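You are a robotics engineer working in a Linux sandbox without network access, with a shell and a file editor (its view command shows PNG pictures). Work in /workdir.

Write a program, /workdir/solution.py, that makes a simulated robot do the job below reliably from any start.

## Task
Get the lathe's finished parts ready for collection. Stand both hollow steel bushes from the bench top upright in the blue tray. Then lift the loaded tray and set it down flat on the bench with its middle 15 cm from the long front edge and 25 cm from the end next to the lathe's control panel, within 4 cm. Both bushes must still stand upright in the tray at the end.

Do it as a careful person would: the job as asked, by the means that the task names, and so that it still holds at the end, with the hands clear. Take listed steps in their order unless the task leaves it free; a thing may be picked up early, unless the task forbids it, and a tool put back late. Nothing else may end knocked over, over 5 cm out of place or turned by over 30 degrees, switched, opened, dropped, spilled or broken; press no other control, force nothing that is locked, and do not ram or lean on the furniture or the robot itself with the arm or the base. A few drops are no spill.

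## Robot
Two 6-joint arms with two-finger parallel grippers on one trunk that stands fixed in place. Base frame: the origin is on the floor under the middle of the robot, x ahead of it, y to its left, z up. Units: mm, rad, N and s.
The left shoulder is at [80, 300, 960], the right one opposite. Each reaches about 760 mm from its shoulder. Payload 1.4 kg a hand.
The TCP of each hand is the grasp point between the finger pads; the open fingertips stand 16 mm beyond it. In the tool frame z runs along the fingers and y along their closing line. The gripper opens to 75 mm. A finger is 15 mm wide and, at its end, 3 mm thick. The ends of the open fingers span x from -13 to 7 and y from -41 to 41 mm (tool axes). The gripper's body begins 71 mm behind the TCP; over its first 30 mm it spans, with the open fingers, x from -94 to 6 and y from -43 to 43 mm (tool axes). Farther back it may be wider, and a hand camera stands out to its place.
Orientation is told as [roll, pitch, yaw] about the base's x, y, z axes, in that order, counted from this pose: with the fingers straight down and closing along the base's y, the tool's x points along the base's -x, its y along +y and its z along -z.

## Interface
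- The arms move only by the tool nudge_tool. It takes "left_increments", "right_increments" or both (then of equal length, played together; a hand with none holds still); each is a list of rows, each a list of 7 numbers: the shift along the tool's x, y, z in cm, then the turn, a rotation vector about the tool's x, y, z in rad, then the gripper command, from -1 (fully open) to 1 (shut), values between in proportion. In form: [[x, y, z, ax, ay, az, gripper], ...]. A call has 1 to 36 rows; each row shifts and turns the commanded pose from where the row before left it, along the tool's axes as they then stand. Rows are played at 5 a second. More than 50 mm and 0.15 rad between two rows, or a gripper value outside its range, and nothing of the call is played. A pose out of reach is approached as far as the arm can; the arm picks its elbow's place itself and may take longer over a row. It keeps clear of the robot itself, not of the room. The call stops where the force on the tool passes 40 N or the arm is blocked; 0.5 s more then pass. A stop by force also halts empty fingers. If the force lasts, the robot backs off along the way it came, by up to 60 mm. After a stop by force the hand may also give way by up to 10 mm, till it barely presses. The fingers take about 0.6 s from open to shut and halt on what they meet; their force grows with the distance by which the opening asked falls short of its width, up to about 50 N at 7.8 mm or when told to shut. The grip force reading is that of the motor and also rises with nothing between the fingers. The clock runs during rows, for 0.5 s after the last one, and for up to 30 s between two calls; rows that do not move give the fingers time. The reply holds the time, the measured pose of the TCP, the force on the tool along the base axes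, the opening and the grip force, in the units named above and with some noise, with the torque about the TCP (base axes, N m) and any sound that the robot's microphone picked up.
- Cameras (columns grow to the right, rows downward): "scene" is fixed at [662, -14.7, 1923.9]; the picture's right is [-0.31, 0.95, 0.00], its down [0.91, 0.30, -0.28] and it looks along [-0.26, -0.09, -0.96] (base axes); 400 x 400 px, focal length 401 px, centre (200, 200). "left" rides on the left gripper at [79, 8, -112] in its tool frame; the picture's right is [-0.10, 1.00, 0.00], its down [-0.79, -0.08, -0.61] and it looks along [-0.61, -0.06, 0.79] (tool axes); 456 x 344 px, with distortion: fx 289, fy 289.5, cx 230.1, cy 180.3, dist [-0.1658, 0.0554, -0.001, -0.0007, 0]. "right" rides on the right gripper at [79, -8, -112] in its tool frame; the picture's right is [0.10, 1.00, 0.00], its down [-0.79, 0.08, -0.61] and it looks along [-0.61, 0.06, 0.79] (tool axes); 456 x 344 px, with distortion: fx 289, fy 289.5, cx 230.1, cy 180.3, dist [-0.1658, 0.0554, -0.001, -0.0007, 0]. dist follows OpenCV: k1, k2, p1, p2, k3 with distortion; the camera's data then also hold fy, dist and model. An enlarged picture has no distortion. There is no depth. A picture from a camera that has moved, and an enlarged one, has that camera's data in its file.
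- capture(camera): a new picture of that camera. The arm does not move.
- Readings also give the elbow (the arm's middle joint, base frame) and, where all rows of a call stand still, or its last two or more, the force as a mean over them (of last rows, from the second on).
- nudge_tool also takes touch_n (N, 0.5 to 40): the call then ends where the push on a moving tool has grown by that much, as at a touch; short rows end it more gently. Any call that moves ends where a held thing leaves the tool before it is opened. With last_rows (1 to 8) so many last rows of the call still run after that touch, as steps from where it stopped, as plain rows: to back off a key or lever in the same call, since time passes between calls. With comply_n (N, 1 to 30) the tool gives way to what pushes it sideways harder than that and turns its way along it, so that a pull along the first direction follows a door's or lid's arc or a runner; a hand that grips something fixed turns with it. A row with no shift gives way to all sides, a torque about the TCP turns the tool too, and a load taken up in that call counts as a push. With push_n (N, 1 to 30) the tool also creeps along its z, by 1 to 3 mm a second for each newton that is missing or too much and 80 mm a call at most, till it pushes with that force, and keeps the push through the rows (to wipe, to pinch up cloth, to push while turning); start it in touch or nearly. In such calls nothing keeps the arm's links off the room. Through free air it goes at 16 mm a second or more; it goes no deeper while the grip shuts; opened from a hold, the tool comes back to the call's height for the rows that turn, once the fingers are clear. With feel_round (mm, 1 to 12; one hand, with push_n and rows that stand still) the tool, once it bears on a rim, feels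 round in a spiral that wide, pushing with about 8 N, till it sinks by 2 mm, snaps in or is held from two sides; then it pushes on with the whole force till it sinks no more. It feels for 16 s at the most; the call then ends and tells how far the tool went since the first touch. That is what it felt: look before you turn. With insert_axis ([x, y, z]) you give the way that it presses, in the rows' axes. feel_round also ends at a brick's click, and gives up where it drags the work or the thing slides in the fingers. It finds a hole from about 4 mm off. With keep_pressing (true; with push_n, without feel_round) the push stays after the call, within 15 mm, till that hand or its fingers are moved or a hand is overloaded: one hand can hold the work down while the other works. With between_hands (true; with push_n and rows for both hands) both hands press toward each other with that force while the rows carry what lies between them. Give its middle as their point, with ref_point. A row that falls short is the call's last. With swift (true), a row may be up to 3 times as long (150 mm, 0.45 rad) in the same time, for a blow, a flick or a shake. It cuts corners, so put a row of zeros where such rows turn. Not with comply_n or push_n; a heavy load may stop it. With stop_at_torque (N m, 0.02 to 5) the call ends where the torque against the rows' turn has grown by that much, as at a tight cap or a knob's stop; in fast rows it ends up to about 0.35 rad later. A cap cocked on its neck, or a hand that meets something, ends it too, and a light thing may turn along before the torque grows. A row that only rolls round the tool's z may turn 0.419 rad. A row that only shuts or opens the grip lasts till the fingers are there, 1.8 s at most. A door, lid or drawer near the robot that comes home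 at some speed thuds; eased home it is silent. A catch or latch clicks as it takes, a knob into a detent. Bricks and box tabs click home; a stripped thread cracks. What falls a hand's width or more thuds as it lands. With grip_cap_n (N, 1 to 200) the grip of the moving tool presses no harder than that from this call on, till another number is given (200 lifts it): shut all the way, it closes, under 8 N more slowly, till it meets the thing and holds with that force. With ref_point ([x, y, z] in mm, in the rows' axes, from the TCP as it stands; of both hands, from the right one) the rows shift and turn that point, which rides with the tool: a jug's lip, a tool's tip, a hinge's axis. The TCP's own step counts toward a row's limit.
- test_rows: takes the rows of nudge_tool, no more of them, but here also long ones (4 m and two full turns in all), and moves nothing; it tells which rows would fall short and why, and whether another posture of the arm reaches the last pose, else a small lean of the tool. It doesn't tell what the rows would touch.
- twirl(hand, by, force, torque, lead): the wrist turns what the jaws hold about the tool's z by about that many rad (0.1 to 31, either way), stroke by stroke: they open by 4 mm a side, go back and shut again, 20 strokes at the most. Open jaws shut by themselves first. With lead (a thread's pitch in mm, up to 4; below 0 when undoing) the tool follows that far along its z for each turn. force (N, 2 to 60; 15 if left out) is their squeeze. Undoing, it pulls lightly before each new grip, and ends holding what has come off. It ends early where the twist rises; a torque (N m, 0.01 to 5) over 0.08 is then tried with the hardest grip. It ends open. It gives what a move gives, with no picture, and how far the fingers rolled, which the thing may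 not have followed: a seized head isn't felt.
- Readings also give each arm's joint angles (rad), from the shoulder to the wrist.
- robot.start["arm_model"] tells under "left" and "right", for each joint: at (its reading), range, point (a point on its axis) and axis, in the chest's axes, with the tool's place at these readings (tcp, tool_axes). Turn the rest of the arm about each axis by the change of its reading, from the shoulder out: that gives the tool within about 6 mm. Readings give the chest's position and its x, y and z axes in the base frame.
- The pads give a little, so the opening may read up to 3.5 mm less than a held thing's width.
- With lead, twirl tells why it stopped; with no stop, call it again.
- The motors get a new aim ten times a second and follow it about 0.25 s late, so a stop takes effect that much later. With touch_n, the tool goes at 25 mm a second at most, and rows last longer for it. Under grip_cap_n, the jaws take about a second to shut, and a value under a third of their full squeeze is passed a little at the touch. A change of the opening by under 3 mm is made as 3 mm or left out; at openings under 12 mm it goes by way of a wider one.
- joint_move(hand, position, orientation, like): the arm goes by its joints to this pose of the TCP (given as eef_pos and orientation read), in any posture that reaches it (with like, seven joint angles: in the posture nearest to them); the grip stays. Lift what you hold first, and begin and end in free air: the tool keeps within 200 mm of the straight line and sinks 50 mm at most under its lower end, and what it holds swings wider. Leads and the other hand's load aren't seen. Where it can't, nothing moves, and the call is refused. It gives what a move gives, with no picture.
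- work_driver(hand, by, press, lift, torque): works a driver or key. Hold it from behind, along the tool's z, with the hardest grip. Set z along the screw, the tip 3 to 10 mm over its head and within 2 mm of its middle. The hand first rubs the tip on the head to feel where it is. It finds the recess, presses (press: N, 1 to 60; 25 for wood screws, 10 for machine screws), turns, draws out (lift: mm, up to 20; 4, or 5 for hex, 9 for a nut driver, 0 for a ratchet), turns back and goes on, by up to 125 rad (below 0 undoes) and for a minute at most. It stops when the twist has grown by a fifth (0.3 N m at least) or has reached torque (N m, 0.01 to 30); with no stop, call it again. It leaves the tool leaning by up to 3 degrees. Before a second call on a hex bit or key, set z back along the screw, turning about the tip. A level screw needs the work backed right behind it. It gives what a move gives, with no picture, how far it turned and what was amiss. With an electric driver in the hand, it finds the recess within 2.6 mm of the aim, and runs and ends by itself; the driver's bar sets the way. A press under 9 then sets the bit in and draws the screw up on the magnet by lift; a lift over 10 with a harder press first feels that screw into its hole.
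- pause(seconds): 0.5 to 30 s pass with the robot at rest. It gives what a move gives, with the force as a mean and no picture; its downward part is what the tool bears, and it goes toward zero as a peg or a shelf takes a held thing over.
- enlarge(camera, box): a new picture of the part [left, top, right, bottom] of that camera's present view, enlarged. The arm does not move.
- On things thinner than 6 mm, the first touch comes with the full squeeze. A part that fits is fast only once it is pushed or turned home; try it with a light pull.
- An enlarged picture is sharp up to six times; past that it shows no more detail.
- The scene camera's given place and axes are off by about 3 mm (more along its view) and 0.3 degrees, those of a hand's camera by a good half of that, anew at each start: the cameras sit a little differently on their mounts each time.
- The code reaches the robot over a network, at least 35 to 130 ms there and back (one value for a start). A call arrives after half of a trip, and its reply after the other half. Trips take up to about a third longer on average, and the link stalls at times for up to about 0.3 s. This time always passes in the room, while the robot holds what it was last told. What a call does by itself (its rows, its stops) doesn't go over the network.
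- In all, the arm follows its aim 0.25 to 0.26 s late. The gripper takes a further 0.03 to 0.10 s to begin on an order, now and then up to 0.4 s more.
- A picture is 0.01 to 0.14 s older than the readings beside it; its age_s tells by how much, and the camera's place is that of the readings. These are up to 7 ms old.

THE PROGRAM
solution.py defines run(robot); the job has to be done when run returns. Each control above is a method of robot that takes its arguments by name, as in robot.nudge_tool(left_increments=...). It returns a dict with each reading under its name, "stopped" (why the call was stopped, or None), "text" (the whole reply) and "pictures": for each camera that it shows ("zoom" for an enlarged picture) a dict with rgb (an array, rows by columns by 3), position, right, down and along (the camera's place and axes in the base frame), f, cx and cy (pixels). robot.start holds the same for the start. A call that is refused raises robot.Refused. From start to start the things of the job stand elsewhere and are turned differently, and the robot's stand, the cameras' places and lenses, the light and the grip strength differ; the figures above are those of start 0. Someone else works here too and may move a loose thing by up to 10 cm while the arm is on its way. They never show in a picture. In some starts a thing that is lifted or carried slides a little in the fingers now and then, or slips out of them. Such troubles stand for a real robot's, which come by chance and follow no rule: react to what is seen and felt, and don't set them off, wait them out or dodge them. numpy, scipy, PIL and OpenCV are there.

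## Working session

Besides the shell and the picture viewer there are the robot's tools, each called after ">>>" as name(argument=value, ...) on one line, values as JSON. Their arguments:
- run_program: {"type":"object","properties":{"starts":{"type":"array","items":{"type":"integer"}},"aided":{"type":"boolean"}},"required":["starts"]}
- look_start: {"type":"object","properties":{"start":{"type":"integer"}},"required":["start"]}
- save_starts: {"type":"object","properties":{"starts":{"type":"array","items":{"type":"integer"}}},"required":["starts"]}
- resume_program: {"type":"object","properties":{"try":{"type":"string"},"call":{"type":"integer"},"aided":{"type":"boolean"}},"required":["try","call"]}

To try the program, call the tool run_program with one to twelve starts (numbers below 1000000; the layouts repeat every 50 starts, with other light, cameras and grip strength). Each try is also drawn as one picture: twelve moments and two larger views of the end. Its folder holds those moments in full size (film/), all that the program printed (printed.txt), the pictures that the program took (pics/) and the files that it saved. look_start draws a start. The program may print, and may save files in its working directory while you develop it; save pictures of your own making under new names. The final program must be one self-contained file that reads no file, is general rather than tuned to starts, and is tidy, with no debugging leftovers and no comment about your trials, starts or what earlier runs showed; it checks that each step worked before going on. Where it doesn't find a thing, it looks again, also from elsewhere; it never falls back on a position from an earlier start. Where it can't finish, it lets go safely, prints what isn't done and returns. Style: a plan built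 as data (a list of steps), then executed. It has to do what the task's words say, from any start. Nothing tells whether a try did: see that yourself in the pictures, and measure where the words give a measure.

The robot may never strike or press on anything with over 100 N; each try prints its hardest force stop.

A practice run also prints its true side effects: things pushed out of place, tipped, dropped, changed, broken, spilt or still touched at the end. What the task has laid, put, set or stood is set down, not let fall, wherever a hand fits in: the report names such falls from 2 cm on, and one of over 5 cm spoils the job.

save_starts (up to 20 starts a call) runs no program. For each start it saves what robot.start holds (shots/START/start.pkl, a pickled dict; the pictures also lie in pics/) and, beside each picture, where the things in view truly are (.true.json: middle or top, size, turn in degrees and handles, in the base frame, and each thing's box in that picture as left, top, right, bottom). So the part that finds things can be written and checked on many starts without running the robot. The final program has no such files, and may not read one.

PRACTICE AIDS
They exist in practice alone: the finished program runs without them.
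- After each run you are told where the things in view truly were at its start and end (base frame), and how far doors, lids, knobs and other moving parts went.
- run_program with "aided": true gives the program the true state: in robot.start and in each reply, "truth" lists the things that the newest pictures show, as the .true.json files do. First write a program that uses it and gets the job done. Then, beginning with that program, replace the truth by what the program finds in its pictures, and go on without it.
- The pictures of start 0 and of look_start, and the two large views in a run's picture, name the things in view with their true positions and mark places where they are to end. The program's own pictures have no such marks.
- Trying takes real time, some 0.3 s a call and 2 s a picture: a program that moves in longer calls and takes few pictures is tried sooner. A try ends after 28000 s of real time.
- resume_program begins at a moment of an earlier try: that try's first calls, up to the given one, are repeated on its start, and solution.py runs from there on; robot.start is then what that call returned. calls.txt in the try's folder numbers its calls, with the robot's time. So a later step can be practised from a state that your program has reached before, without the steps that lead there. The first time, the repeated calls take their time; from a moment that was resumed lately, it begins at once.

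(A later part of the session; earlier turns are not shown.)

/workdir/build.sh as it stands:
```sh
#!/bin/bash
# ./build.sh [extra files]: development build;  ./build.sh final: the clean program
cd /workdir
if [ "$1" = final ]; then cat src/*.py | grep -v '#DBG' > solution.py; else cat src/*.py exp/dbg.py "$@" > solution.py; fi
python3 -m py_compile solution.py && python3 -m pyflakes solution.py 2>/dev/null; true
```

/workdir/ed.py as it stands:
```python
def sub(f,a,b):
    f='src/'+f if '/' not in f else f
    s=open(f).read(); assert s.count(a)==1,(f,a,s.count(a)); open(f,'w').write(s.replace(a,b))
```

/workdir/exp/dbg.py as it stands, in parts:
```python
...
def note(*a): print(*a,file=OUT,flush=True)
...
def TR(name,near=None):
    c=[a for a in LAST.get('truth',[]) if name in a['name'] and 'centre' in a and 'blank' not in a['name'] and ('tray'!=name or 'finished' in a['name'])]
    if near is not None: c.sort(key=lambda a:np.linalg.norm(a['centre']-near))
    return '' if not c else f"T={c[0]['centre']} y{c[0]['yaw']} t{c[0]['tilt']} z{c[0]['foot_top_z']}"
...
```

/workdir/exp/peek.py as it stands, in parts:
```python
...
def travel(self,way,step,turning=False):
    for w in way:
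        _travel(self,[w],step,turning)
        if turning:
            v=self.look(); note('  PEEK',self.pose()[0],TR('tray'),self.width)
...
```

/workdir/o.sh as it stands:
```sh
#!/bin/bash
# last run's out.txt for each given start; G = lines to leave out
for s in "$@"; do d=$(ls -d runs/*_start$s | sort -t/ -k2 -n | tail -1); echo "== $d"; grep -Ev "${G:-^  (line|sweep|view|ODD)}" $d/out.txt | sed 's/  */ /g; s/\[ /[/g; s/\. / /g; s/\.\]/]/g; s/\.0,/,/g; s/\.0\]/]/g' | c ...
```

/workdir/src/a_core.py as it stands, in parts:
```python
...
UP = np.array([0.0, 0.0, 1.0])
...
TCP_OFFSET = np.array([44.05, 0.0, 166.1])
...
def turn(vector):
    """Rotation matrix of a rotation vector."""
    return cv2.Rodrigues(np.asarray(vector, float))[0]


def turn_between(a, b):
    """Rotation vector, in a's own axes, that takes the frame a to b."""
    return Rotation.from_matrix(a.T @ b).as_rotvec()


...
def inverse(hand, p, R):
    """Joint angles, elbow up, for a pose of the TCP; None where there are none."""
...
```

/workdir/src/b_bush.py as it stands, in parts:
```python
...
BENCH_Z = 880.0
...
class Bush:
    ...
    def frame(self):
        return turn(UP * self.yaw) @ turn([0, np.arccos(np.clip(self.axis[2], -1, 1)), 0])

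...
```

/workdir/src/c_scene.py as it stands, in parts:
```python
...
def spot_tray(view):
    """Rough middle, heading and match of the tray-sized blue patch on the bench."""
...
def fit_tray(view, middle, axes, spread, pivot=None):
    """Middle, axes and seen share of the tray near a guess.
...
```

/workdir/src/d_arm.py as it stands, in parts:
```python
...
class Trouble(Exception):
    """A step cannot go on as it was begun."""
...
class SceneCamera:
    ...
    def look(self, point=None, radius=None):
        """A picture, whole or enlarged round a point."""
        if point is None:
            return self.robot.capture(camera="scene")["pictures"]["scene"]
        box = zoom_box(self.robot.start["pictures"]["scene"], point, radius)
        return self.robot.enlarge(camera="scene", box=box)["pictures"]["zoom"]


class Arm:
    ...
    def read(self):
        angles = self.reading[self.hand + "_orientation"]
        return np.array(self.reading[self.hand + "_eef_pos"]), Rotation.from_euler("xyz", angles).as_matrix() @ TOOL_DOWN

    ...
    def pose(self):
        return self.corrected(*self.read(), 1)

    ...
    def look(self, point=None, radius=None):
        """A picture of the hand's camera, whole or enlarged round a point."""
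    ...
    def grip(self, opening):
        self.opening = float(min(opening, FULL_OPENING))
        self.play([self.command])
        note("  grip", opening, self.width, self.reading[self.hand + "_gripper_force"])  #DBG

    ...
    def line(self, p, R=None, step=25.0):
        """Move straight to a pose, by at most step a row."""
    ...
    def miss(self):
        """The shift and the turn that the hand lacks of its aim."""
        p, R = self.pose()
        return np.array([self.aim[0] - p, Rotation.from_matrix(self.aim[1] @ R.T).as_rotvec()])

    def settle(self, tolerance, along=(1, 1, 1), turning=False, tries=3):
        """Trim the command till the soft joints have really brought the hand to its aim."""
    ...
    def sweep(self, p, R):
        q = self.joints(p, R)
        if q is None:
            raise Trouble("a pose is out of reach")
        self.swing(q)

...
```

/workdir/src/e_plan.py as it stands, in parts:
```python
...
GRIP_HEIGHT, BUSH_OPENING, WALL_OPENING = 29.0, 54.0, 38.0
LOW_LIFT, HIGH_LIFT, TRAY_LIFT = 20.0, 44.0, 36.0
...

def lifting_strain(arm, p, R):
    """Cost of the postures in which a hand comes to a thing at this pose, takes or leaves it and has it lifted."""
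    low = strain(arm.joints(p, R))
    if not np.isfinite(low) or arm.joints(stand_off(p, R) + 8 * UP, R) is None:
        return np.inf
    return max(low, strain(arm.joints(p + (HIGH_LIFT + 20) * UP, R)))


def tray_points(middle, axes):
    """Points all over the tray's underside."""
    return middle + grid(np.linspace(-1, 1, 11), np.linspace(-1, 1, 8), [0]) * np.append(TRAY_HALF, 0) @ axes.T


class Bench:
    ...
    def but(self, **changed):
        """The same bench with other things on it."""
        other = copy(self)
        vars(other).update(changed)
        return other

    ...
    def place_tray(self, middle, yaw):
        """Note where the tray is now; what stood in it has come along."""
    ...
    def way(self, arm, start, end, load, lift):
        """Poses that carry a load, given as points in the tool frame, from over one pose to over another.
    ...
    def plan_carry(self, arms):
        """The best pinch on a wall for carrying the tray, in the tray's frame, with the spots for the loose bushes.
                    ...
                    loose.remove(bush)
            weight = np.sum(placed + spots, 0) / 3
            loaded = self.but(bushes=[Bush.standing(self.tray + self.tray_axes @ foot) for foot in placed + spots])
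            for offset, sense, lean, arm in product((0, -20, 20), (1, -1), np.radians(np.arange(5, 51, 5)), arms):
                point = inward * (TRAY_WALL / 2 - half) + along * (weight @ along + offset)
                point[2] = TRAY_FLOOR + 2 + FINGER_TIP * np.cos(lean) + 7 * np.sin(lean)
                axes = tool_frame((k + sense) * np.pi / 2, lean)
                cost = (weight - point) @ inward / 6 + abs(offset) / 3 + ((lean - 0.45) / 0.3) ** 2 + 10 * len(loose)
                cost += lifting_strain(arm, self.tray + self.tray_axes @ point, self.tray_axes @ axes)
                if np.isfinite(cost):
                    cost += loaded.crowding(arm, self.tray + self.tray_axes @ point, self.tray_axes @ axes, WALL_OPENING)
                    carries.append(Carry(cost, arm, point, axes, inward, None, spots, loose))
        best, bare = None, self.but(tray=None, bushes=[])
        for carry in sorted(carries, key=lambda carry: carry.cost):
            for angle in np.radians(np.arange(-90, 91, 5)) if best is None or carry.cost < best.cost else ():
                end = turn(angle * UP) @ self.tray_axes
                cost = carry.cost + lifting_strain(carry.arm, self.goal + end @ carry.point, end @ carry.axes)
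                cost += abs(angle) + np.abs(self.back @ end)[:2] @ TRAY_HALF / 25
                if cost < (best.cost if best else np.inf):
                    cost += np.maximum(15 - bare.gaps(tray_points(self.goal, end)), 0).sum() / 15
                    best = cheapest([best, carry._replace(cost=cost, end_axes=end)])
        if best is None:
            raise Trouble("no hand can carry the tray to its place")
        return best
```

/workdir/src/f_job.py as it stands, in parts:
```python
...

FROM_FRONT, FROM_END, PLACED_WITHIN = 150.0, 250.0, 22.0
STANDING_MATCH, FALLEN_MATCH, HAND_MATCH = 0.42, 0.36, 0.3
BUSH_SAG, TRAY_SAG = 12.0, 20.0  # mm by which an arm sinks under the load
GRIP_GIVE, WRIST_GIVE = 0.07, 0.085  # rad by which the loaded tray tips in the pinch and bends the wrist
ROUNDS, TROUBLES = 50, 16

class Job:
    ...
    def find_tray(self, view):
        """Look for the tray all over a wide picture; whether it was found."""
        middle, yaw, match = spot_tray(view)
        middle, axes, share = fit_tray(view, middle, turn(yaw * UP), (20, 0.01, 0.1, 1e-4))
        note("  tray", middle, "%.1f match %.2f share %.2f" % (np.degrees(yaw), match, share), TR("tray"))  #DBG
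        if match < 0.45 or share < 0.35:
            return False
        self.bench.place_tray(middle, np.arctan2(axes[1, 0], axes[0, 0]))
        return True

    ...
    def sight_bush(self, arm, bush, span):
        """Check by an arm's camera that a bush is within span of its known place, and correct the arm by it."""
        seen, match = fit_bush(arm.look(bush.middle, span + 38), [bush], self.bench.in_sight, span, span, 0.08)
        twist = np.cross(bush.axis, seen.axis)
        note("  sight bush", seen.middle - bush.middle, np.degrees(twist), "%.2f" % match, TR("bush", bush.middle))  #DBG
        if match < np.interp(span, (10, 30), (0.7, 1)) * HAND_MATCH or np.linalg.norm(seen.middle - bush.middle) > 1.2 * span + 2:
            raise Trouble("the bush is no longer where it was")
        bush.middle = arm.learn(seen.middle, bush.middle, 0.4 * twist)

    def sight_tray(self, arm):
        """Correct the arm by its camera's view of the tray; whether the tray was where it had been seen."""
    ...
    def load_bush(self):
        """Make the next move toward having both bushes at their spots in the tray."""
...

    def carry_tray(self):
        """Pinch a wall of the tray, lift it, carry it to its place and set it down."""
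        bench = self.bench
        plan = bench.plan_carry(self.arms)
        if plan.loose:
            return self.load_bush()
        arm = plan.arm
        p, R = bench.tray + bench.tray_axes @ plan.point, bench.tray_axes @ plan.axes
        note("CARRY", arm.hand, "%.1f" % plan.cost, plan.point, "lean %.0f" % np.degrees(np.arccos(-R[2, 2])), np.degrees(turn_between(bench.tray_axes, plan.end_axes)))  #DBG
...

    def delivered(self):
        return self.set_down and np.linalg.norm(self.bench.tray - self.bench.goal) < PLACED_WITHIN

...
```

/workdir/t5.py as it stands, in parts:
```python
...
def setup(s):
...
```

```bash
cd /workdir && cp -r src src_old2 && cat > /tmp/e1.py <<'E'
from ed import sub
f='src/f_job.py'
sub(f,'150.0, 250.0, 22.0','150.0, 250.0, 18.0')
sub(f,'0.42, 0.36, 0.3\n','0.42, 0.36, 0.25\n')
sub(f,'np.interp(span, (10, 30), (0.7, 1)) * HAND_MATCH','np.interp(span, (10, 30), (0.8, 1)) * HAND_MATCH')
sub(f,'ROUNDS, TROUBLES = 50, 16','ROUNDS, TROUBLES = 60, 20')
sub(f,'''        """Look for the tray all over a wide picture; whether it was found."""
        middle, yaw, match = spot_tray(view)
        middle, axes, share = fit_tray(view, middle, turn(yaw * UP), (20, 0.01, 0.1, 1e-4))
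''','''        """Look for the tray all over a wide picture, and where it was last seen; whether it was found."""
        bench = self.bench
        middle, yaw, match = spot_tray(view)
        guesses = [(middle, turn(yaw * UP))] + [(bench.tray, bench.tray_axes)] * (bench.tray is not None)
        middle, axes, share = max((fit_tray(view, *guess, (20, 0.01, 0.1, 1e-4)) for guess in guesses), key=lambda fit: fit[2])
''')
sub(f,'        self.bench.place_tray(middle, np.arctan2','        bench.place_tray(middle, np.arctan2')
s=open(f).read()
a=s.index('    def carry_tray(self):'); b=s.index('    def delivered(self):')
s=s[:a]+'''    def pinch(self, arm, p, R):
        """Close in on a wall of the tray by sight and pinch it; returns the tray's pose in the tool's frame."""
        arm.opening, self.attempt = WALL_OPENING, (arm.hand, p, R)
        arm.sweep(p + 70 * UP, R)
        for height in (55, 34, 0):
            if not self.sight_tray(arm):
                raise Trouble("the tray is no longer where it was")
            arm.line(p + height * UP, R, step=10)
            arm.settle(3 if height < 50 else 12, tries=2)
        held = (self.bench.tray - arm.pose()[0]) @ arm.pose()[1], R.T @ self.bench.tray_axes
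        arm.grip(0)
        if not 0.6 < arm.width < 8:
            raise Trouble("the fingers missed the tray's wall")
        arm.taken_at, self.attempt = arm.pose(), None
        return held

    def has_slid(self, arm, held):
        """Whether the hand's camera shows that the tray's wall has slid part way out of the fingers."""
        p, R = arm.pose()
        middle, axes, share = fit_tray(arm.look(), p + R @ held[0], R @ held[1], (4, 10, 0.04, 0.12), p)
        note("  held: slide %.1f low %.0f tilt %.1f share %.2f" % ((p - middle) @ axes[:, 2] + held[0] @ held[1][:, 2], tray_points(middle, axes)[:, 2].min() - BENCH_Z, np.degrees(np.arccos(axes[2, 2])), share), TR("tray"))  #DBG
        return share > 0.1 and (p - middle) @ axes[:, 2] + held[0] @ held[1][:, 2] > MOST_SLIDE

    def carry_tray(self):
        """Lift the tray and carry it to its place; if it slides in the fingers, it is set down sooner."""
        bench = self.bench
        plan = bench.plan_carry(self.arms)
        if plan.loose:
            return self.load_bush()
        arm = plan.arm
        p, R = bench.tray + bench.tray_axes @ plan.point, bench.tray_axes @ plan.axes
        note("CARRY", arm.hand, "%.1f" % plan.cost, plan.point, "lean %.0f" % np.degrees(np.arccos(-R[2, 2])), np.degrees(turn_between(bench.tray_axes, plan.end_axes)))  #DBG
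        held = self.pinch(arm, p, R)
        pushed, raising = -arm.miss()[0] * [1, 1, 0] @ R, bench.tray_axes @ np.cross(plan.inward, UP)
        level, bend = turn(raising @ R * GRIP_GIVE), raising * WRIST_GIVE
        arm.trim += [np.cross(bend, R @ TCP_OFFSET) + TRAY_SAG * UP, bend]
        arm.line(p + 8 * UP, R @ level, step=5)
        load = (tray_points(bench.tray, bench.tray_axes) - p) @ R
        end = bench.goal + plan.end_axes @ plan.point, plan.end_axes @ plan.axes
        for leg, (point, axes) in enumerate(bench.but(tray=None, bushes=[]).way(arm, (p, R), end, load, TRAY_LIFT)):
            arm.travel([(point, axes @ level)], 10 if leg else 6, True)
            if self.has_slid(arm, held):
                note("SLID", leg)  #DBG
                break
        point = np.append(point[:2], p[2])
        arm.line(point + 10 * UP, step=5)
        arm.settle(5)
        arm.trim[:] = 0
        arm.line(point - axes @ pushed - 6 * UP, axes, step=4)
        arm.taken_at, self.set_down = None, True
        arm.grip(WALL_OPENING)
        arm.line(point + 70 * UP, step=12)

'''+s[b:]
open(f,'w').write(s)
sub(f,'ROUNDS, TROUBLES','MOST_SLIDE = 7.0  # mm by which the tray may sink in the pinch before it is gripped anew\nROUNDS, TROUBLES')
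f='src/e_plan.py'
sub(f,'def lifting_strain(arm, p, R):','def lifting_strain(arm, p, R, lift=HIGH_LIFT + 20):')
sub(f,'p + (HIGH_LIFT + 20) * UP, R)))','p + lift * UP, R)))')
sub(f,'lifting_strain(arm, self.tray + self.tray_axes @ point, self.tray_axes @ axes)','lifting_strain(arm, self.tray + self.tray_axes @ point, self.tray_axes @ axes, TRAY_LIFT + 50)')
sub(f,'self.goal + end @ carry.point, end @ carry.axes)','self.goal + end @ carry.point, end @ carry.axes, TRAY_LIFT + 50)')
E
PYTHONPATH=. python3 /tmp/e1.py && ./build.sh && cat t10.py | head -40
```

```text
from t5 import *
from multiprocessing import Pool
def case(i):
    rng=np.random.default_rng(i); s=i%50; arms,b=setup(s); c=b.plan_carry(arms)
    other=Bush.standing(b.tray+b.tray_axes@c.spots[i%2]); b.bushes=[other]
    while 1:
        inside=i%3>0; yaw=rng.uniform(0,7)
        g=b.tray+b.tray_axes@np.append(rng.uniform(-1,1,2)*(TRAY_HALF+(0 if inside else 90)),0)
        x=Bush.lying(b.ground(g),yaw); P=x.rims(); P[:,2]=885
        if b.over_tray(g)==inside and b.gaps(P).min()>1 and b.gaps(g[None])[0]>15 and (g-b.front)@b.back>25: break
    b.bushes.append(x); gap=b.without(x).gaps(P).min(); out=''
    for step in range(3):
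        t0=time.time(); m=b.plan_righting(arms,x); t=time.time()-t0
        if not m: out+=' NONE %.0fs'%t; break
        lean=lambda R:np.degrees(np.arccos(-R[2,2]))
        out+=' | %s w%.0f hold %.0f all %.0f l%.0f>%.0f tilt%.0f %.0fs'%(m.hold.arm.hand[0],m.hold.width,m.hold.cost,m.cost,lean(m.hold.axes),lean(m.axes),np.degrees(np.arccos(m.goal.axis[2])),t)
        if m.goal.upright: break
        b.bushes[-1]=x=m.goal
    return '%d %s r%.0f gap%.0f'%(i,'in' if inside else 'out',min(bearing(h,g)[1] for h in SIDE),gap)+out
if __name__=='__main__':
    with Pool(4) as p:
        for r in p.imap(case,range(int(sys.argv[1]))): print(r)
```

```bash
cd /workdir && cat t5.py; cat > t18.py <<'E'
from t5 import *
from multiprocessing import Pool
def case(s):
    arms,b=setup(s); c=b.plan_carry(arms); R=b.tray_axes@c.axes; p=b.tray+b.tray_axes@c.point
    q=inverse(c.arm.hand,p+70*UP,R); q2=inverse(c.arm.hand,b.goal+c.end_axes@c.point+70*UP,c.end_axes@c.axes)
    return '%d %s %.0f %s lean %.0f turn %.0f elbow %.2f %.2f'%(s,c.arm.hand[0],c.cost-20,c.point.round(),np.degrees(np.arccos(-R[2,2])),np.degrees(turn_between(b.tray_axes,c.end_axes)[2]),q[2],q2[2]) if c.cost>39 else None
if __name__=='__main__':
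    with Pool(4) as p:
        for r in p.imap(case,range(50)):
            if r: print(r)
E
python3 t18.py
```

```text
from dev import *
import time,sys
G=load_src(); G['note']=lambda *a:None; globals().update(G); np.set_printoptions(precision=0,suppress=True,linewidth=150); rad=np.radians
def setup(s):
    r=start(s)
    class R_: start=r
    arms=[Arm(R_,h) for h in SIDE]
    T=truth(s); t=T['finished parts tray']; b=Bench(); b.tray=np.array(t['centre'])-[0,0,14]; b.tray_axes=turn(UP*rad(t['yaw']))
    B=bench_of(T.values()) or bench_of([dict(name='inspection bench',top=[690,{22:-410,30:-310}.get(s%50,-360),880],yaw=-90)])
    b.front,b.back,b.goal=B[0],B[1],B[0]+150*B[1]-250*B[2]
    b.bushes=[Bush(np.array(T[n]['centre'],float)) for n in ('coolant-wet bush','turned bush')]
    v=r['pictures']['scene']
    return arms,b
if __name__=='__main__':
  for s in range(50):
    arms,b=setup(s)
    t0=time.time(); c=b.plan_carry(arms); t1=time.time()
    P=[b.plan_loading(arms,x,c.spots) for x in b.bushes]
    print(s,c.arm.hand[0],'%.0f'%(c.cost-20),c.point[:2],'l%.0f t%.0f'%(np.degrees(np.arccos(-c.axes[2,2])),np.degrees(turn_between(b.tray_axes,c.end_axes)[2])),'|',*['%s r%.0f c%.0f l%.0f;'%(p.hold.arm.hand[0],bearing(p.hold.arm.hand,p.bush.foot)[1],p.cost,np.degrees(np.arccos(-p.axes[2,2]))) if p else '-' for p in P],end=' ')
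    for p,x in zip(P,b.bushes):
        if not p or p.cost>14:
            t0=time.time(); q=cheapest(b.plan_pull(a,x) for a in arms); out=heading(bearing(q.arm.hand,x.foot)[0])
            print('PULL c%.0f b%.0f l%.0f s%.0f'%(q.cost,(q.offset+16*q.axes[:,2])@out,np.degrees(np.arccos(-q.axes[2,2])),np.linalg.norm(q.stroke)),'%.1fs'%(time.time()-t0),end='')
    print()
13 l 34 [-124.  -20.   22.] lean 50 turn 10 elbow 1.03 1.95
14 l 20 [ 0. 84. 23.] lean 40 turn 0 elbow 0.75 1.61
16 l 20 [ 0. 84. 22.] lean 45 turn -5 elbow 0.95 1.47
29 l 34 [124.  20.  22.] lean 50 turn 0 elbow 1.28 2.15
34 l 22 [ -0. -84.  22.] lean 45 turn 30 elbow 1.06 1.47
35 l 21 [ 0. 84. 22.] lean 45 turn -40 elbow 0.90 1.47
37 l 22 [ 0. 84. 22.] lean 45 turn 15 elbow 0.84 1.63
39 r 23 [ -0. -84.  22.] lean 45 turn 40 elbow 0.90 1.02
42 l 20 [ -0. -84.  23.] lean 40 turn -5 elbow 0.74 1.37
43 l 25 [ -0. -84.  22.] lean 45 turn 20 elbow 0.76 1.02
```

>>> run_program(starts=[436,443,448,449,413,416,420,421,423,424,426,430])

```text
start 436: the program ran to its end; ended at 145 s after 117 calls; force stops 0; side effects: none; picture: runs/041_start436/film.png
truly, at the start (base frame, mm): turned bush middle [463.0, -189.0, 900.0], turned -127.0 degrees; finished parts tray top [446.0, -2.0, 882.0], turned 92.0 degrees; coolant-wet bush middle [596.0, 184.0, 900.0], turned -62.0 degrees; finished parts tray middle [446.0, -2.0, 894.0], turned 92.0 degrees; inspection bench top [740.0, -310.0, 880.0], turned -90.0 degrees; hex key set middle [651.0, -160.0, 894.0], turned -75.0 degrees; marker pen middle [651.0, -30.0, 889.0], turned -20.0 degrees
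truly, at the end (base frame, mm): turned bush middle [502.0, 172.0, 904.0], turned -143.0 degrees; finished parts tray top [526.0, 241.0, 882.0], turned 96.0 degrees; coolant-wet bush middle [491.0, 307.0, 904.0], turned -34.0 degrees; finished parts tray middle [526.0, 241.0, 894.0], turned 96.0 degrees; inspection bench top [740.0, -310.0, 880.0], turned -90.0 degrees; steel blank middle [482.0, -830.0, 914.0], turned -90.0 degrees
truly, parts that move: comparator plunger slides from 0 (shut) to 7 (open) mm: -0 at the start, -0 to -0 on the way, -0 at the end
Trouble: the bush is no longer where it was
Done.

start 443: the program ran to its end; ended at 493 s after 311 calls; force stops 0; side effects: none; picture: runs/041_start443/film.png
truly, at the start (base frame, mm): turned bush middle [558.0, -225.0, 900.0], turned 107.0 degrees; finished parts tray top [584.0, -10.0, 882.0], turned -90.0 degrees; coolant-wet bush middle [824.0, 163.0, 900.0], turned -162.0 degrees; finished parts tray middle [584.0, -10.0, 894.0], turned -90.0 degrees; inspection bench top [840.0, -310.0, 880.0], turned -90.0 degrees; hex key set middle [754.0, -160.0, 894.0], turned -75.0 degrees; parts scale tare button middle [794.0, -445.0, 899.0], slid to -0.0 (shut 0.0, open 2.0)
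truly, at the end (base frame, mm): turned bush middle [631.0, 185.0, 904.0], turned 154.0 degrees; finished parts tray top [633.0, 254.0, 882.0], turned -70.0 degrees; coolant-wet bush middle [582.0, 304.0, 904.0], turned -118.0 degrees; finished parts tray middle [633.0, 254.0, 894.0], turned -70.0 degrees; inspection bench top [840.0, -310.0, 880.0], turned -90.0 degrees
truly, parts that move: parts scale tare button slides from 0 (shut) to 2 (open) mm: -0 at the start, -0 to -0 on the way, -0 at the end; comparator plunger slides from 0 (shut) to 7 (open) mm: -0 at the start, -0 to -0 on the way, -0 at the end; calliper sliding jaw slides from 0 (shut) to 150 (open) mm: -0 at the start, -0 to -0 on the way, -0 at the end
Done.

start 448: the program ran to its end; ended at 145 s after 123 calls; force stops 0; side effects: none; picture: runs/041_start448/film.png
truly, at the start (base frame, mm): turned bush middle [480.0, -368.0, 900.0], turned 63.0 degrees; finished parts tray top [442.0, -60.0, 882.0], turned -90.0 degrees; coolant-wet bush middle [597.0, 39.0, 900.0], turned -111.0 degrees; finished parts tray middle [442.0, -60.0, 894.0], turned -90.0 degrees; inspection bench top [740.0, -360.0, 880.0], turned -90.0 degrees; parts scale tare button middle [694.0, -495.0, 899.0], slid to -0.0 (shut 0.0, open 2.0)
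truly, at the end (base frame, mm): turned bush middle [505.0, 135.0, 904.0], turned 89.0 degrees; finished parts tray top [531.0, 203.0, 882.0], turned -85.0 degrees; coolant-wet bush middle [495.0, 268.0, 904.0], turned -66.0 degrees; finished parts tray middle [531.0, 203.0, 894.0], turned -85.0 degrees; inspection bench top [740.0, -360.0, 880.0], turned -90.0 degrees
truly, parts that move: parts scale tare button slides from 0 (shut) to 2 (open) mm: -0 at the start, -0 to -0 on the way, -0 at the end; comparator plunger slides from 0 (shut) to 7 (open) mm: -0 at the start, -0 to -0 on the way, -0 at the end
Trouble: the bush is no longer where it was
Done.

start 449: the program ran to its end; ended at 201 s after 164 calls; force stops 0; side effects: none; picture: runs/041_start449/film.png
truly, at the start (base frame, mm): turned bush middle [390.0, -271.0, 900.0], turned 2.0 degrees; finished parts tray top [402.0, -34.0, 882.0], turned 88.0 degrees; coolant-wet bush middle [564.0, 89.0, 900.0], turned -75.0 degrees; finished parts tray middle [402.0, -34.0, 894.0], turned 88.0 degrees; inspection bench top [690.0, -310.0, 880.0], turned -90.0 degrees; steel blank middle [432.0, -830.0, 914.0], turned -90.0 degrees; marker pen middle [596.0, -30.0, 889.0], turned -20.0 degrees; hex key set middle [596.0, -160.0, 894.0], turned -75.0 degrees
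truly, at the end (base frame, mm): turned bush middle [461.0, 166.0, 904.0], turned -13.0 degrees; finished parts tray top [481.0, 237.0, 882.0], turned 94.0 degrees; coolant-wet bush middle [457.0, 301.0, 904.0], turned -40.0 degrees; finished parts tray middle [481.0, 237.0, 894.0], turned 94.0 degrees; inspection bench top [690.0, -310.0, 880.0], turned -90.0 degrees; steel blank middle [432.0, -830.0, 914.0], turned -90.0 degrees
truly, parts that move: parts scale tare button slides from 0 (shut) to 2 (open) mm: -0 at the start, -0 to -0 on the way, -0 at the end
Trouble: the bush is no longer where it was
Trouble: stopped in row 2 (left hand): the held thing left the tool; the commanded pose is now the measured one
Trouble: stopped in row 5 (left hand): the held thing left the tool; the commanded pose is now the measured one
Done.

start 413: the program ran to its end; ended at 429 s after 300 calls; force stops 0; side effects: done tray was dragged, not carried; picture: runs/041_start413/film.png
truly, at the start (base frame, mm): turned bush middle [558.0, -323.0, 900.0], turned 87.0 degrees; finished parts tray top [588.0, -109.0, 882.0], turned -99.0 degrees; coolant-wet bush middle [751.0, -11.0, 900.0], turned 102.0 degrees; finished parts tray middle [588.0, -109.0, 894.0], turned -99.0 degrees
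truly, at the end (base frame, mm): turned bush middle [566.0, -321.0, 900.0], turned 89.0 degrees; finished parts tray top [537.0, 104.0, 882.0], turned -101.0 degrees; coolant-wet bush middle [523.0, 168.0, 904.0], turned 143.0 degrees; finished parts tray middle [537.0, 104.0, 894.0], turned -101.0 degrees
truly, parts that move: comparator plunger slides from 0 (shut) to 7 (open) mm: -0 at the start, -0 to -0 on the way, -0 at the end
Trouble: the tray is no longer where it was
Trouble: a bush is out of reach
Trouble: a bush is out of reach
Trouble: a bush is out of reach
Trouble: a bush is out of reach
Trouble: a bush is out of reach
Trouble: a bush is out of reach
Trouble: a bush is out of reach
Trouble: a bush is out of reach
Trouble: a bush is out of reach
Trouble: a bush is out of reach
Trouble: a bush is out of reach
Trouble: a bush is out of reach
Trouble: a bush is out of reach
Trouble: a bush is out of reach
Trouble: a bush is out of reach
Trouble: a bush is out of reach
Trouble: a bush is out of reach
Trouble: a bush is out of reach
Trouble: a bush is out of reach
Trouble: a bush is out of reach
Not done: stand the second bush in the tray; lift the loaded tray to its place

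start 416: the program ran to its end; ended at 168 s after 135 calls; force stops 0; side effects: none; picture: runs/041_start416/film.png
truly, at the start (base frame, mm): turned bush middle [505.0, -358.0, 900.0], turned 108.0 degrees; finished parts tray top [502.0, -131.0, 882.0], turned 98.0 degrees; coolant-wet bush middle [695.0, 12.0, 900.0], turned -19.0 degrees; finished parts tray middle [502.0, -131.0, 894.0], turned 98.0 degrees; inspection bench top [740.0, -410.0, 880.0], turned -90.0 degrees
truly, at the end (base frame, mm): turned bush middle [504.0, 82.0, 904.0], turned 114.0 degrees; finished parts tray top [526.0, 151.0, 882.0], turned 94.0 degrees; coolant-wet bush middle [492.0, 215.0, 904.0], turned 22.0 degrees; finished parts tray middle [526.0, 151.0, 894.0], turned 94.0 degrees; inspection bench top [740.0, -410.0, 880.0], turned -90.0 degrees
truly, parts that move: comparator plunger slides from 0 (shut) to 7 (open) mm: -0 at the start, -0 to -0 on the way, -0 at the end; parts scale tare button slides from 0 (shut) to 2 (open) mm: -0 at the start, -0 to -0 on the way, -0 at the end
Done.

start 420: the program ran to its end; ended at 187 s after 146 calls; force stops 0; side effects: none; picture: runs/041_start420/film.png
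truly, at the start (base frame, mm): turned bush middle [694.0, -309.0, 900.0], turned -109.0 degrees; finished parts tray top [448.0, -101.0, 882.0], turned -162.0 degrees; coolant-wet bush middle [744.0, 41.0, 900.0], turned 4.0 degrees; finished parts tray middle [448.0, -101.0, 894.0], turned -162.0 degrees; inspection bench top [690.0, -360.0, 880.0], turned -90.0 degrees; parts scale tare button middle [644.0, -495.0, 899.0], slid to -0.0 (shut 0.0, open 2.0); hex key set middle [737.0, -210.0, 894.0], turned -75.0 degrees; parts scale middle [730.0, -440.0, 889.0], turned -90.0 degrees
truly, at the end (base frame, mm): turned bush middle [411.0, 224.0, 904.0], turned -52.0 degrees; finished parts tray top [476.0, 192.0, 882.0], turned -178.0 degrees; coolant-wet bush middle [545.0, 228.0, 904.0], turned -53.0 degrees; finished parts tray middle [476.0, 192.0, 894.0], turned -178.0 degrees; inspection bench top [690.0, -360.0, 880.0], turned -90.0 degrees; steel blank middle [432.0, -880.0, 914.0], turned -90.0 degrees
truly, parts that move: parts scale tare button slides from 0 (shut) to 2 (open) mm: -0 at the start, -0 to -0 on the way, -0 at the end; comparator plunger slides from 0 (shut) to 7 (open) mm: -0 at the start, -0 to -0 on the way, -0 at the end; calliper sliding jaw slides from 0 (shut) to 150 (open) mm: -0 at the start, -0 to -0 on the way, -0 at the end
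Trouble: the bush is no longer where it was
Done.

start 421: the program ran to its end; ended at 164 s after 132 calls; force stops 0; side effects: none; picture: runs/041_start421/film.png
truly, at the start (base frame, mm): turned bush middle [508.0, -174.0, 900.0], turned -79.0 degrees; finished parts tray top [488.0, -10.0, 882.0], turned -90.0 degrees; coolant-wet bush middle [725.0, 219.0, 900.0], turned -77.0 degrees; finished parts tray middle [488.0, -10.0, 894.0], turned -90.0 degrees; inspection bench top [740.0, -310.0, 880.0], turned -90.0 degrees; hex key set middle [658.0, -160.0, 894.0], turned -75.0 degrees; marker pen middle [658.0, -30.0, 889.0], turned -20.0 degrees
truly, at the end (base frame, mm): turned bush middle [514.0, 168.0, 904.0], turned -152.0 degrees; finished parts tray top [532.0, 237.0, 882.0], turned -79.0 degrees; coolant-wet bush middle [490.0, 299.0, 904.0], turned -50.0 degrees; finished parts tray middle [532.0, 237.0, 894.0], turned -79.0 degrees; inspection bench top [740.0, -310.0, 880.0], turned -90.0 degrees
truly, parts that move: comparator plunger slides from 0 (shut) to 7 (open) mm: -0 at the start, -0 to -0 on the way, -0 at the end; parts scale tare button slides from 0 (shut) to 2 (open) mm: -0 at the start, -0 to -0 on the way, -0 at the end
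Done.

start 423: the program ran to its end; ended at 325 s after 245 calls; force stops 0; side effects: none; picture: runs/041_start423/film.png
truly, at the start (base frame, mm): turned bush middle [535.0, -259.0, 900.0], turned -155.0 degrees; finished parts tray top [514.0, 46.0, 882.0], turned 18.0 degrees; coolant-wet bush middle [780.0, 154.0, 900.0], turned 51.0 degrees; finished parts tray middle [514.0, 46.0, 894.0], turned 18.0 degrees; inspection bench top [690.0, -260.0, 880.0], turned -90.0 degrees; batch card middle [650.0, -520.0, 881.0], turned -86.0 degrees; parts scale middle [730.0, -340.0, 889.0], turned -90.0 degrees
truly, at the end (base frame, mm): turned bush middle [411.0, 336.0, 904.0], turned -100.0 degrees; finished parts tray top [478.0, 300.0, 882.0], turned -1.0 degrees; coolant-wet bush middle [553.0, 342.0, 904.0], turned -20.0 degrees; finished parts tray middle [478.0, 300.0, 894.0], turned -1.0 degrees; inspection bench top [690.0, -260.0, 880.0], turned -90.0 degrees; steel blank middle [432.0, -860.0, 914.0], turned -90.0 degrees; blank tray middle [470.0, -860.0, 894.0], turned -90.0 degrees
truly, parts that move: comparator plunger slides from 0 (shut) to 7 (open) mm: -0 at the start, -0 to -0 on the way, -0 at the end; calliper sliding jaw slides from 0 (shut) to 150 (open) mm: -0 at the start, -0 to -0 on the way, -0 at the end
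Trouble: the bush is no longer where it was
Trouble: the tray is no longer where it was
Trouble: stopped in row 4 (right hand): the held thing left the tool; the commanded pose is now the measured one
Trouble: a pose was out of reach
Done.

start 424: the program ran to its end; ended at 199 s after 149 calls; force stops 0; side effects: none; picture: runs/041_start424/film.png
truly, at the start (base frame, mm): turned bush middle [446.0, -365.0, 900.0], turned 170.0 degrees; finished parts tray top [490.0, -104.0, 882.0], turned -90.0 degrees; coolant-wet bush middle [730.0, 49.0, 900.0], turned 98.0 degrees; finished parts tray middle [490.0, -104.0, 894.0], turned -90.0 degrees; inspection bench top [690.0, -360.0, 880.0], turned -90.0 degrees; batch card middle [650.0, -620.0, 881.0], turned -86.0 degrees; parts scale middle [730.0, -440.0, 889.0], turned -90.0 degrees
truly, at the end (base frame, mm): turned bush middle [451.0, 130.0, 904.0], turned 169.0 degrees; finished parts tray top [479.0, 198.0, 882.0], turned -89.0 degrees; coolant-wet bush middle [451.0, 267.0, 904.0], turned 133.0 degrees; finished parts tray middle [479.0, 198.0, 894.0], turned -89.0 degrees; inspection bench top [690.0, -360.0, 880.0], turned -90.0 degrees; steel blank middle [432.0, -880.0, 914.0], turned -90.0 degrees
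truly, parts that move: comparator plunger slides from 0 (shut) to 7 (open) mm: -0 at the start, -0 to -0 on the way, -0 at the end; calliper sliding jaw slides from 0 (shut) to 150 (open) mm: -0 at the start, -0 to -0 on the way, -0 at the end; parts scale tare button slides from 0 (shut) to 2 (open) mm: -0 at the start, -0 to -0 on the way, -0 at the end
Done.

start 426: the program ran to its end; ended at 260 s after 193 calls; force stops 0; side effects: none; picture: runs/041_start426/film.png
truly, at the start (base frame, mm): turned bush middle [595.0, -297.0, 900.0], turned 5.0 degrees; finished parts tray top [490.0, -7.0, 882.0], turned -90.0 degrees; coolant-wet bush middle [768.0, 126.0, 900.0], turned -122.0 degrees; finished parts tray middle [490.0, -7.0, 894.0], turned -90.0 degrees; inspection bench top [690.0, -360.0, 880.0], turned -90.0 degrees; hex key set middle [660.0, -157.0, 894.0], turned -75.0 degrees; parts scale middle [730.0, -440.0, 889.0], turned -90.0 degrees
truly, at the end (base frame, mm): turned bush middle [462.0, 126.0, 904.0], turned -2.0 degrees; finished parts tray top [485.0, 196.0, 882.0], turned -89.0 degrees; coolant-wet bush middle [452.0, 260.0, 904.0], turned -102.0 degrees; finished parts tray middle [485.0, 196.0, 894.0], turned -89.0 degrees; inspection bench top [690.0, -360.0, 880.0], turned -90.0 degrees; steel blank middle [432.0, -880.0, 914.0], turned -90.0 degrees
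truly, parts that move: comparator plunger slides from 0 (shut) to 7 (open) mm: -0 at the start, -0 to -0 on the way, -0 at the end; calliper sliding jaw slides from 0 (shut) to 150 (open) mm: -0 at the start, -0 to -0 on the way, -0 at the end
Done.

start 430: the program ran to its end; ended at 201 s after 145 calls; force stops 0; side effects: turned bush was let fall 4 cm into its place; picture: runs/041_start430/film.png
truly, at the start (base frame, mm): turned bush middle [380.0, -223.0, 900.0], turned 0.0 degrees; finished parts tray top [490.0, -64.0, 882.0], turned -90.0 degrees; coolant-wet bush middle [739.0, 79.0, 900.0], turned 159.0 degrees; finished parts tray middle [490.0, -64.0, 894.0], turned -90.0 degrees; inspection bench top [690.0, -410.0, 880.0], turned -90.0 degrees; hex key set middle [660.0, -214.0, 894.0], turned -75.0 degrees; parts scale tare button middle [644.0, -545.0, 899.0], slid to -0.0 (shut 0.0, open 2.0); marker pen middle [660.0, -84.0, 889.0], turned -20.0 degrees
truly, at the end (base frame, mm): turned bush middle [424.0, 63.0, 904.0], turned -32.0 degrees; finished parts tray top [474.0, 161.0, 882.0], turned -90.0 degrees; coolant-wet bush middle [444.0, 225.0, 904.0], turned -159.0 degrees; finished parts tray middle [474.0, 161.0, 894.0], turned -90.0 degrees; inspection bench top [690.0, -410.0, 880.0], turned -90.0 degrees
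truly, parts that move: parts scale tare button slides from 0 (shut) to 2 (open) mm: -0 at the start, -0 to -0 on the way, -0 at the end; comparator plunger slides from 0 (shut) to 7 (open) mm: -0 at the start, -0 to -0 on the way, -0 at the end
Trouble: stopped in row 4 (right hand): the held thing left the tool; the commanded pose is now the measured one
Done.
```

```bash
cd /workdir && cat > slides.py <<'E'
import glob,sys,re,numpy as np
for d in sorted(sum([glob.glob(f'runs/{a}*') for a in sys.argv[1:]],[])):
    out=[]
    for l in open(d+'/out.txt'):
        if l.startswith('CARRY'): out.append([re.sub(' +',' ',l.strip()[6:]).split('lean')[0]+'l'+l.split('lean ')[1].split()[0]])
        m=re.search(r'held: slide (\S+) low (\S+) tilt (\S+) share (\S+)',l)
        if m: out[-1].append([float(x) for x in m.groups()])
    for c in out:
        a=np.array(c[1:]).reshape(-1,4)
        print(d[5:],c[0],*(['slide %.0f..%.0f low %.0f..%.0f tilt<%.0f share>%.2f n%d'%(a[:,0].min(),a[:,0].max(),a[:,1].min(),a[:,1].max(),a[:,2].max(),a[:,3].min(),len(a))] if len(a) else []))
E
python3 slides.py 041
```

```text
041_start416 left 20.7 [ 0. 83.5 22.8] l40 slide -2..-0 low 29..41 tilt<1 share>0.22 n7
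041_start420 left 17.5 [ 1.6 83.5 23.1] l35 slide -2..2 low 28..35 tilt<2 share>0.24 n8
041_start421 left 16.4 [ 2. 83.5 23.4] l30 slide 0..6 low 30..39 tilt<2 share>0.26 n6
041_start423 left 15.5 [ 1.2 83.5 23.5] l25 slide 0..2 low 28..35 tilt<2 share>0.25 n5
041_start424 left 16.8 [ 1.2 83.5 22.8] l40 slide 1..4 low 21..35 tilt<3 share>0.22 n7
041_start426 left 15.6 [-0.7 83.5 23.5] l25 slide 7..7 low 31..31 tilt<1 share>0.26 n1
041_start426 left 15.6 [-0.6 83.5 23.5] l25 slide 4..5 low 27..34 tilt<1 share>0.26 n6
041_start430 left 15.0 [-9.6 83.5 23.1] l35 slide -2..3 low 28..36 tilt<2 share>0.24 n6
041_start436 left 16.1 [ 1.3 83.5 23.4] l30 slide 2..4 low 29..35 tilt<2 share>0.27 n7
041_start443 left 28.2 [ 0.4 83.5 22.3] l45 slide -1..4 low 18..42 tilt<3 share>0.15 n6
041_start448 left 15.7 [ 1.8 83.5 23.4] l30 slide -1..3 low 34..41 tilt<2 share>0.25 n7
041_start449 left 16.0 [ 0.5 83.5 23.5] l25
041_start449 left 16.2 [-0.9 83.5 23.5] l25 slide 4..6 low 21..36 tilt<3 share>0.21 n5
041_start449 left 17.0 [-1.3 83.5 23.5] l25 slide 3..4 low 31..31 tilt<3 share>0.26 n3
```

```bash
cd /workdir && G='sweep|view|ODD|line|learn' ./o.sh 413 | cut -c1-170 | head -120 | tail -90
```

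```text
PLAN [('right', array([557.8, -320.4, 900 ]), 'cost 2.1 lean 38')] | carry 41.0 left [0 83.5 22.3]
 sight bush [-1.3 -4.1 12.9] [-0.9 -0.9 0 ] 0.62 
 sight bush [-0.8 -0.4 0.6] [-0.3 -1.4 0 ] 0.59 
 sight bush [0.6 0.3 -0.8] [0.6 -1.1 0 ] 0.58 
PULL r 728 cost -9.4 beyond 24 lean 68 [-34.7 48.9 -0 ] [0.4 1.2 0.8 -0 1.5 1.5]
 tray [545 -87.7 880 ] 95.0 match 0.97 share 1.00 
 bush [557.8 -320.4 900 ] 0.83 
 bush [698.8 21.5 900 ] 0.81 
STEP stand the first bush in the tray
PLAN [('right', array([557.8, -320.4, 900 ]), 'cost 2.1 lean 38')] | carry 41.0 left [0 83.5 22.3]
 sight bush [-1.1 -2.2 12.7] [0 -0.6 0 ] 0.54 
 sight bush [-0.8 -1.7 -0.5] [0.3 -0.9 0 ] 0.60 
 sight bush [0.4 -1.2 0 ] [-0.9 -0.9 0 ] 0.52 
PULL r 697 cost -12.0 beyond 24 lean 60 [-43.5 41.3 -0 ] [0.4 1 1 0.1 1.7 1.6]
 tray [544.9 -87.7 880 ] 95.0 match 0.97 share 1.00 
 bush [557.6 -320 900 ] 0.83 
 bush [673.9 38.4 900 ] 0.80 
STEP stand the first bush in the tray
PLAN [('right', array([557.6, -320 , 900 ]), 'cost 2.1 lean 38'), ('left', array([673.9, 38.4, 900 ]), 'cost 22.7 lean 58')] | carry 41.0 left [0 83.5 22.3]
 sight bush [0.3 -2.9 11.4] [-0.3 -1.1 0 ] 0.60 
 sight bush [-1.5 -1.5 0.2] [-0.6 -0.3 0 ] 0.61 
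 sight bush [-0.9 -0.1 0.7] [-0.3 -0.9 0 ] 0.57 
PULL r 667 cost -12.3 beyond 24 lean 58 [-36 48 -0] [0.3 0.9 1.1 0.1 1.5 1.5]
 tray [545 -87.7 880 ] 95.0 match 0.97 share 1.00 
 bush [557.6 -320 900 ] 0.83 
 bush [640.8 73.5 900 ] 0.79 
STEP stand the first bush in the tray
PLAN [('right', array([557.6, -320 , 900 ]), 'cost 2.1 lean 38'), ('left', array([640.8, 73.5, 900 ]), 'cost 10.8 lean 52')] | carry 41.0 left [0 83.5 22.3]
 sight bush [1.6 -1.2 -2 ] [0.6 1.4 -0 ] 0.56 
 sight bush [-1.6 -0.7 1 ] [-0.3 0 0 ] 0.64 
 sight bush [1.6 0.1 -0.9] [0.3 -0.9 0 ] 0.70 
 grip 0 31.4 57.9
 way [18.6 18.6 39.6 39.6 39.6]
 tray [540.6 -24.8 880 ] 90.0 match 0.80 share 0.70 
 way [0 0 0]
 tray [536.6 39.2 880 ] 90.0 match 0.77 share 0.63 
 way [0 0 0]
 tray [541.9 102.5 880 ] 80.0 match 0.81 share 0.55 
TROUBLE the tray is no longer where it was
 grip 51.0 50.9 0.0
 tray [542.7 107.5 880 ] 80.0 match 0.97 share 0.77 
 bush [640.8 73.5 900 ] 0.81 
 bush [566.1 -318.1 900 ] 0.85 
STEP stand the first bush in the tray
PLAN [('left', array([640.8, 73.5, 900 ]), 'cost 29.4 lean 48'), ('right', array([566.1, -318.1, 900 ]), 'cost 21.1 lean 55')] | carry 43.1 left [123.5 0 23.4]
 sight bush [3.7 -0.3 -0.8] [-0.6 0.3 0 ] 0.71 
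 sight bush [-0.7 0.1 0.3] [-0.3 0 0 ] 0.70 
 sight bush [-0.4 1 0 ] [0.6 -0.3 0 ] 0.71 
PULL r 690 cost -15.0 beyond 24 lean 60 [-7.6 -59.5 -0 ] [0.5 1 1 0.1 1.6 1.6]
 tray [542.4 107.5 880 ] 80.0 match 0.97 share 0.75 
 bush [632.4 34.4 900 ] 0.78 
 bush [566.1 -318.1 900 ] 0.85 
STEP stand the first bush in the tray
PLAN [('left', array([632.4, 34.4, 900 ]), 'cost 84.9 lean 50'), ('right', array([566.1, -318.1, 900 ]), 'cost 21.0 lean 55')] | carry 43.1 left [123.5 0 23.4]
 sight bush [3.8 0.1 -1.1] [-0.3 -0.9 0 ] 0.63 
 sight bush [-1.7 1.5 0.2] [0 0.6 0 ] 0.64 
 sight bush [0.7 -0.8 0.8] [0 -0.6 0 ] 0.52 
PULL r 663 cost -12.3 beyond 24 lean 56 [-10.1 -59.1 -0 ] [0.5 0.9 1.1 0.1 1.5 1.5]
 tray [539.9 107.3 880 ] 80.0 match 0.97 share 0.75 
 bush [621.2 -8.8 900 ] 0.76 
 bush [566.1 -318.1 900 ] 0.85 
STEP stand the first bush in the tray
PLAN [('left', array([621.2, -8.8, 900 ]), 'cost 63.4 lean 52'), ('right', array([566.1, -318.1, 900 ]), 'cost 20.9 lean 55')] | carry 43.1 left [123.5 0 23.4]
 sight bush [2.3 1.5 -1.5] [0 0 0] 0.64 
 sight bush [-0.4 0.1 0.7] [-0.3 -0.6 0 ] 0.65 
 sight bush [-0.5 -0 0.3] [-0.3 0 0 ] 0.66 
PULL r 632 cost -21.5 beyond 24 lean 58 [-13.1 -58.6 -0 ] [0.4 0.8 1.4 -0 1.5 1.5]
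 tray [538.6 107.2 880 ] 80.0 match 0.97 share 0.77 
 bush [566.1 -318.1 900 ] 0.85 
 bush [605.1 -52.1 900 ] 0.77 
STEP stand the first bush in the tray
PLAN [('right', array([566.1, -318.1, 900 ]), 'cost 20.9 lean 55'), ('left', array([605.1, -52.1, 900 ]), 'cost 15.6 lean 55')] | carry 43.1 left [123.5 0 23.4]
 sight bush [-1.2 -0.2 0.4] [-0.6 0.9 0 ] 0.63 
 sight bush [3.8 0.9 -2.4] [0 -0.9 0 ] 0.67 
 sight bush [-2.7 -0.6 1.4] [-0.3 0.9 0 ] 0.59 
PULL r 599 cost -13.3 beyond 24 lean 58 [-34.9 -48.8 -0 ] [0.3 0.7 1.6 -0.1 1.5 1.5]
 tray [538.6 107.2 880 ] 80.0 match 0.97 share 0.77 
 bush [574.8 -86.2 900 ] 0.77 
 bush [566.1 -318.1 900 ] 0.85 
STEP stand the first bush in the tray
PLAN [('left', array([574.8, -86.2, 900 ]), 'cost 8.4 lean 52'), ('right', array([566.1, -318.1, 900 ]), 'cost 24.9 lean 55')] | carry 43.1 left [123.5 0 23.4]
 sight bush [4 -12.8 12.2] [-1.7 -2.9 0 ] 0.28 
 sight bush [-2 0.3 0.2] [-2.3 -4 0 ] 0.34 
 sight bush [-2.4 3 3.5] [0.6 -0.3 0 ] 0.36 
 grip 0 31.0 57.9
 way [36.2 36.2 36.2 19.4 15.2 15.2 15.2]
 tray [538.5 107.3 880 ] 75.0 match 0.92 share 0.65 
 sight tray [0.3 0.9 -2.9] [0.4 1.4 -0.3] 0.57 
 wanted [514.5 176.2 904 ] miss [-5.9 1.5 -6.1]
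 grip 52.0 51.8 0.0
```

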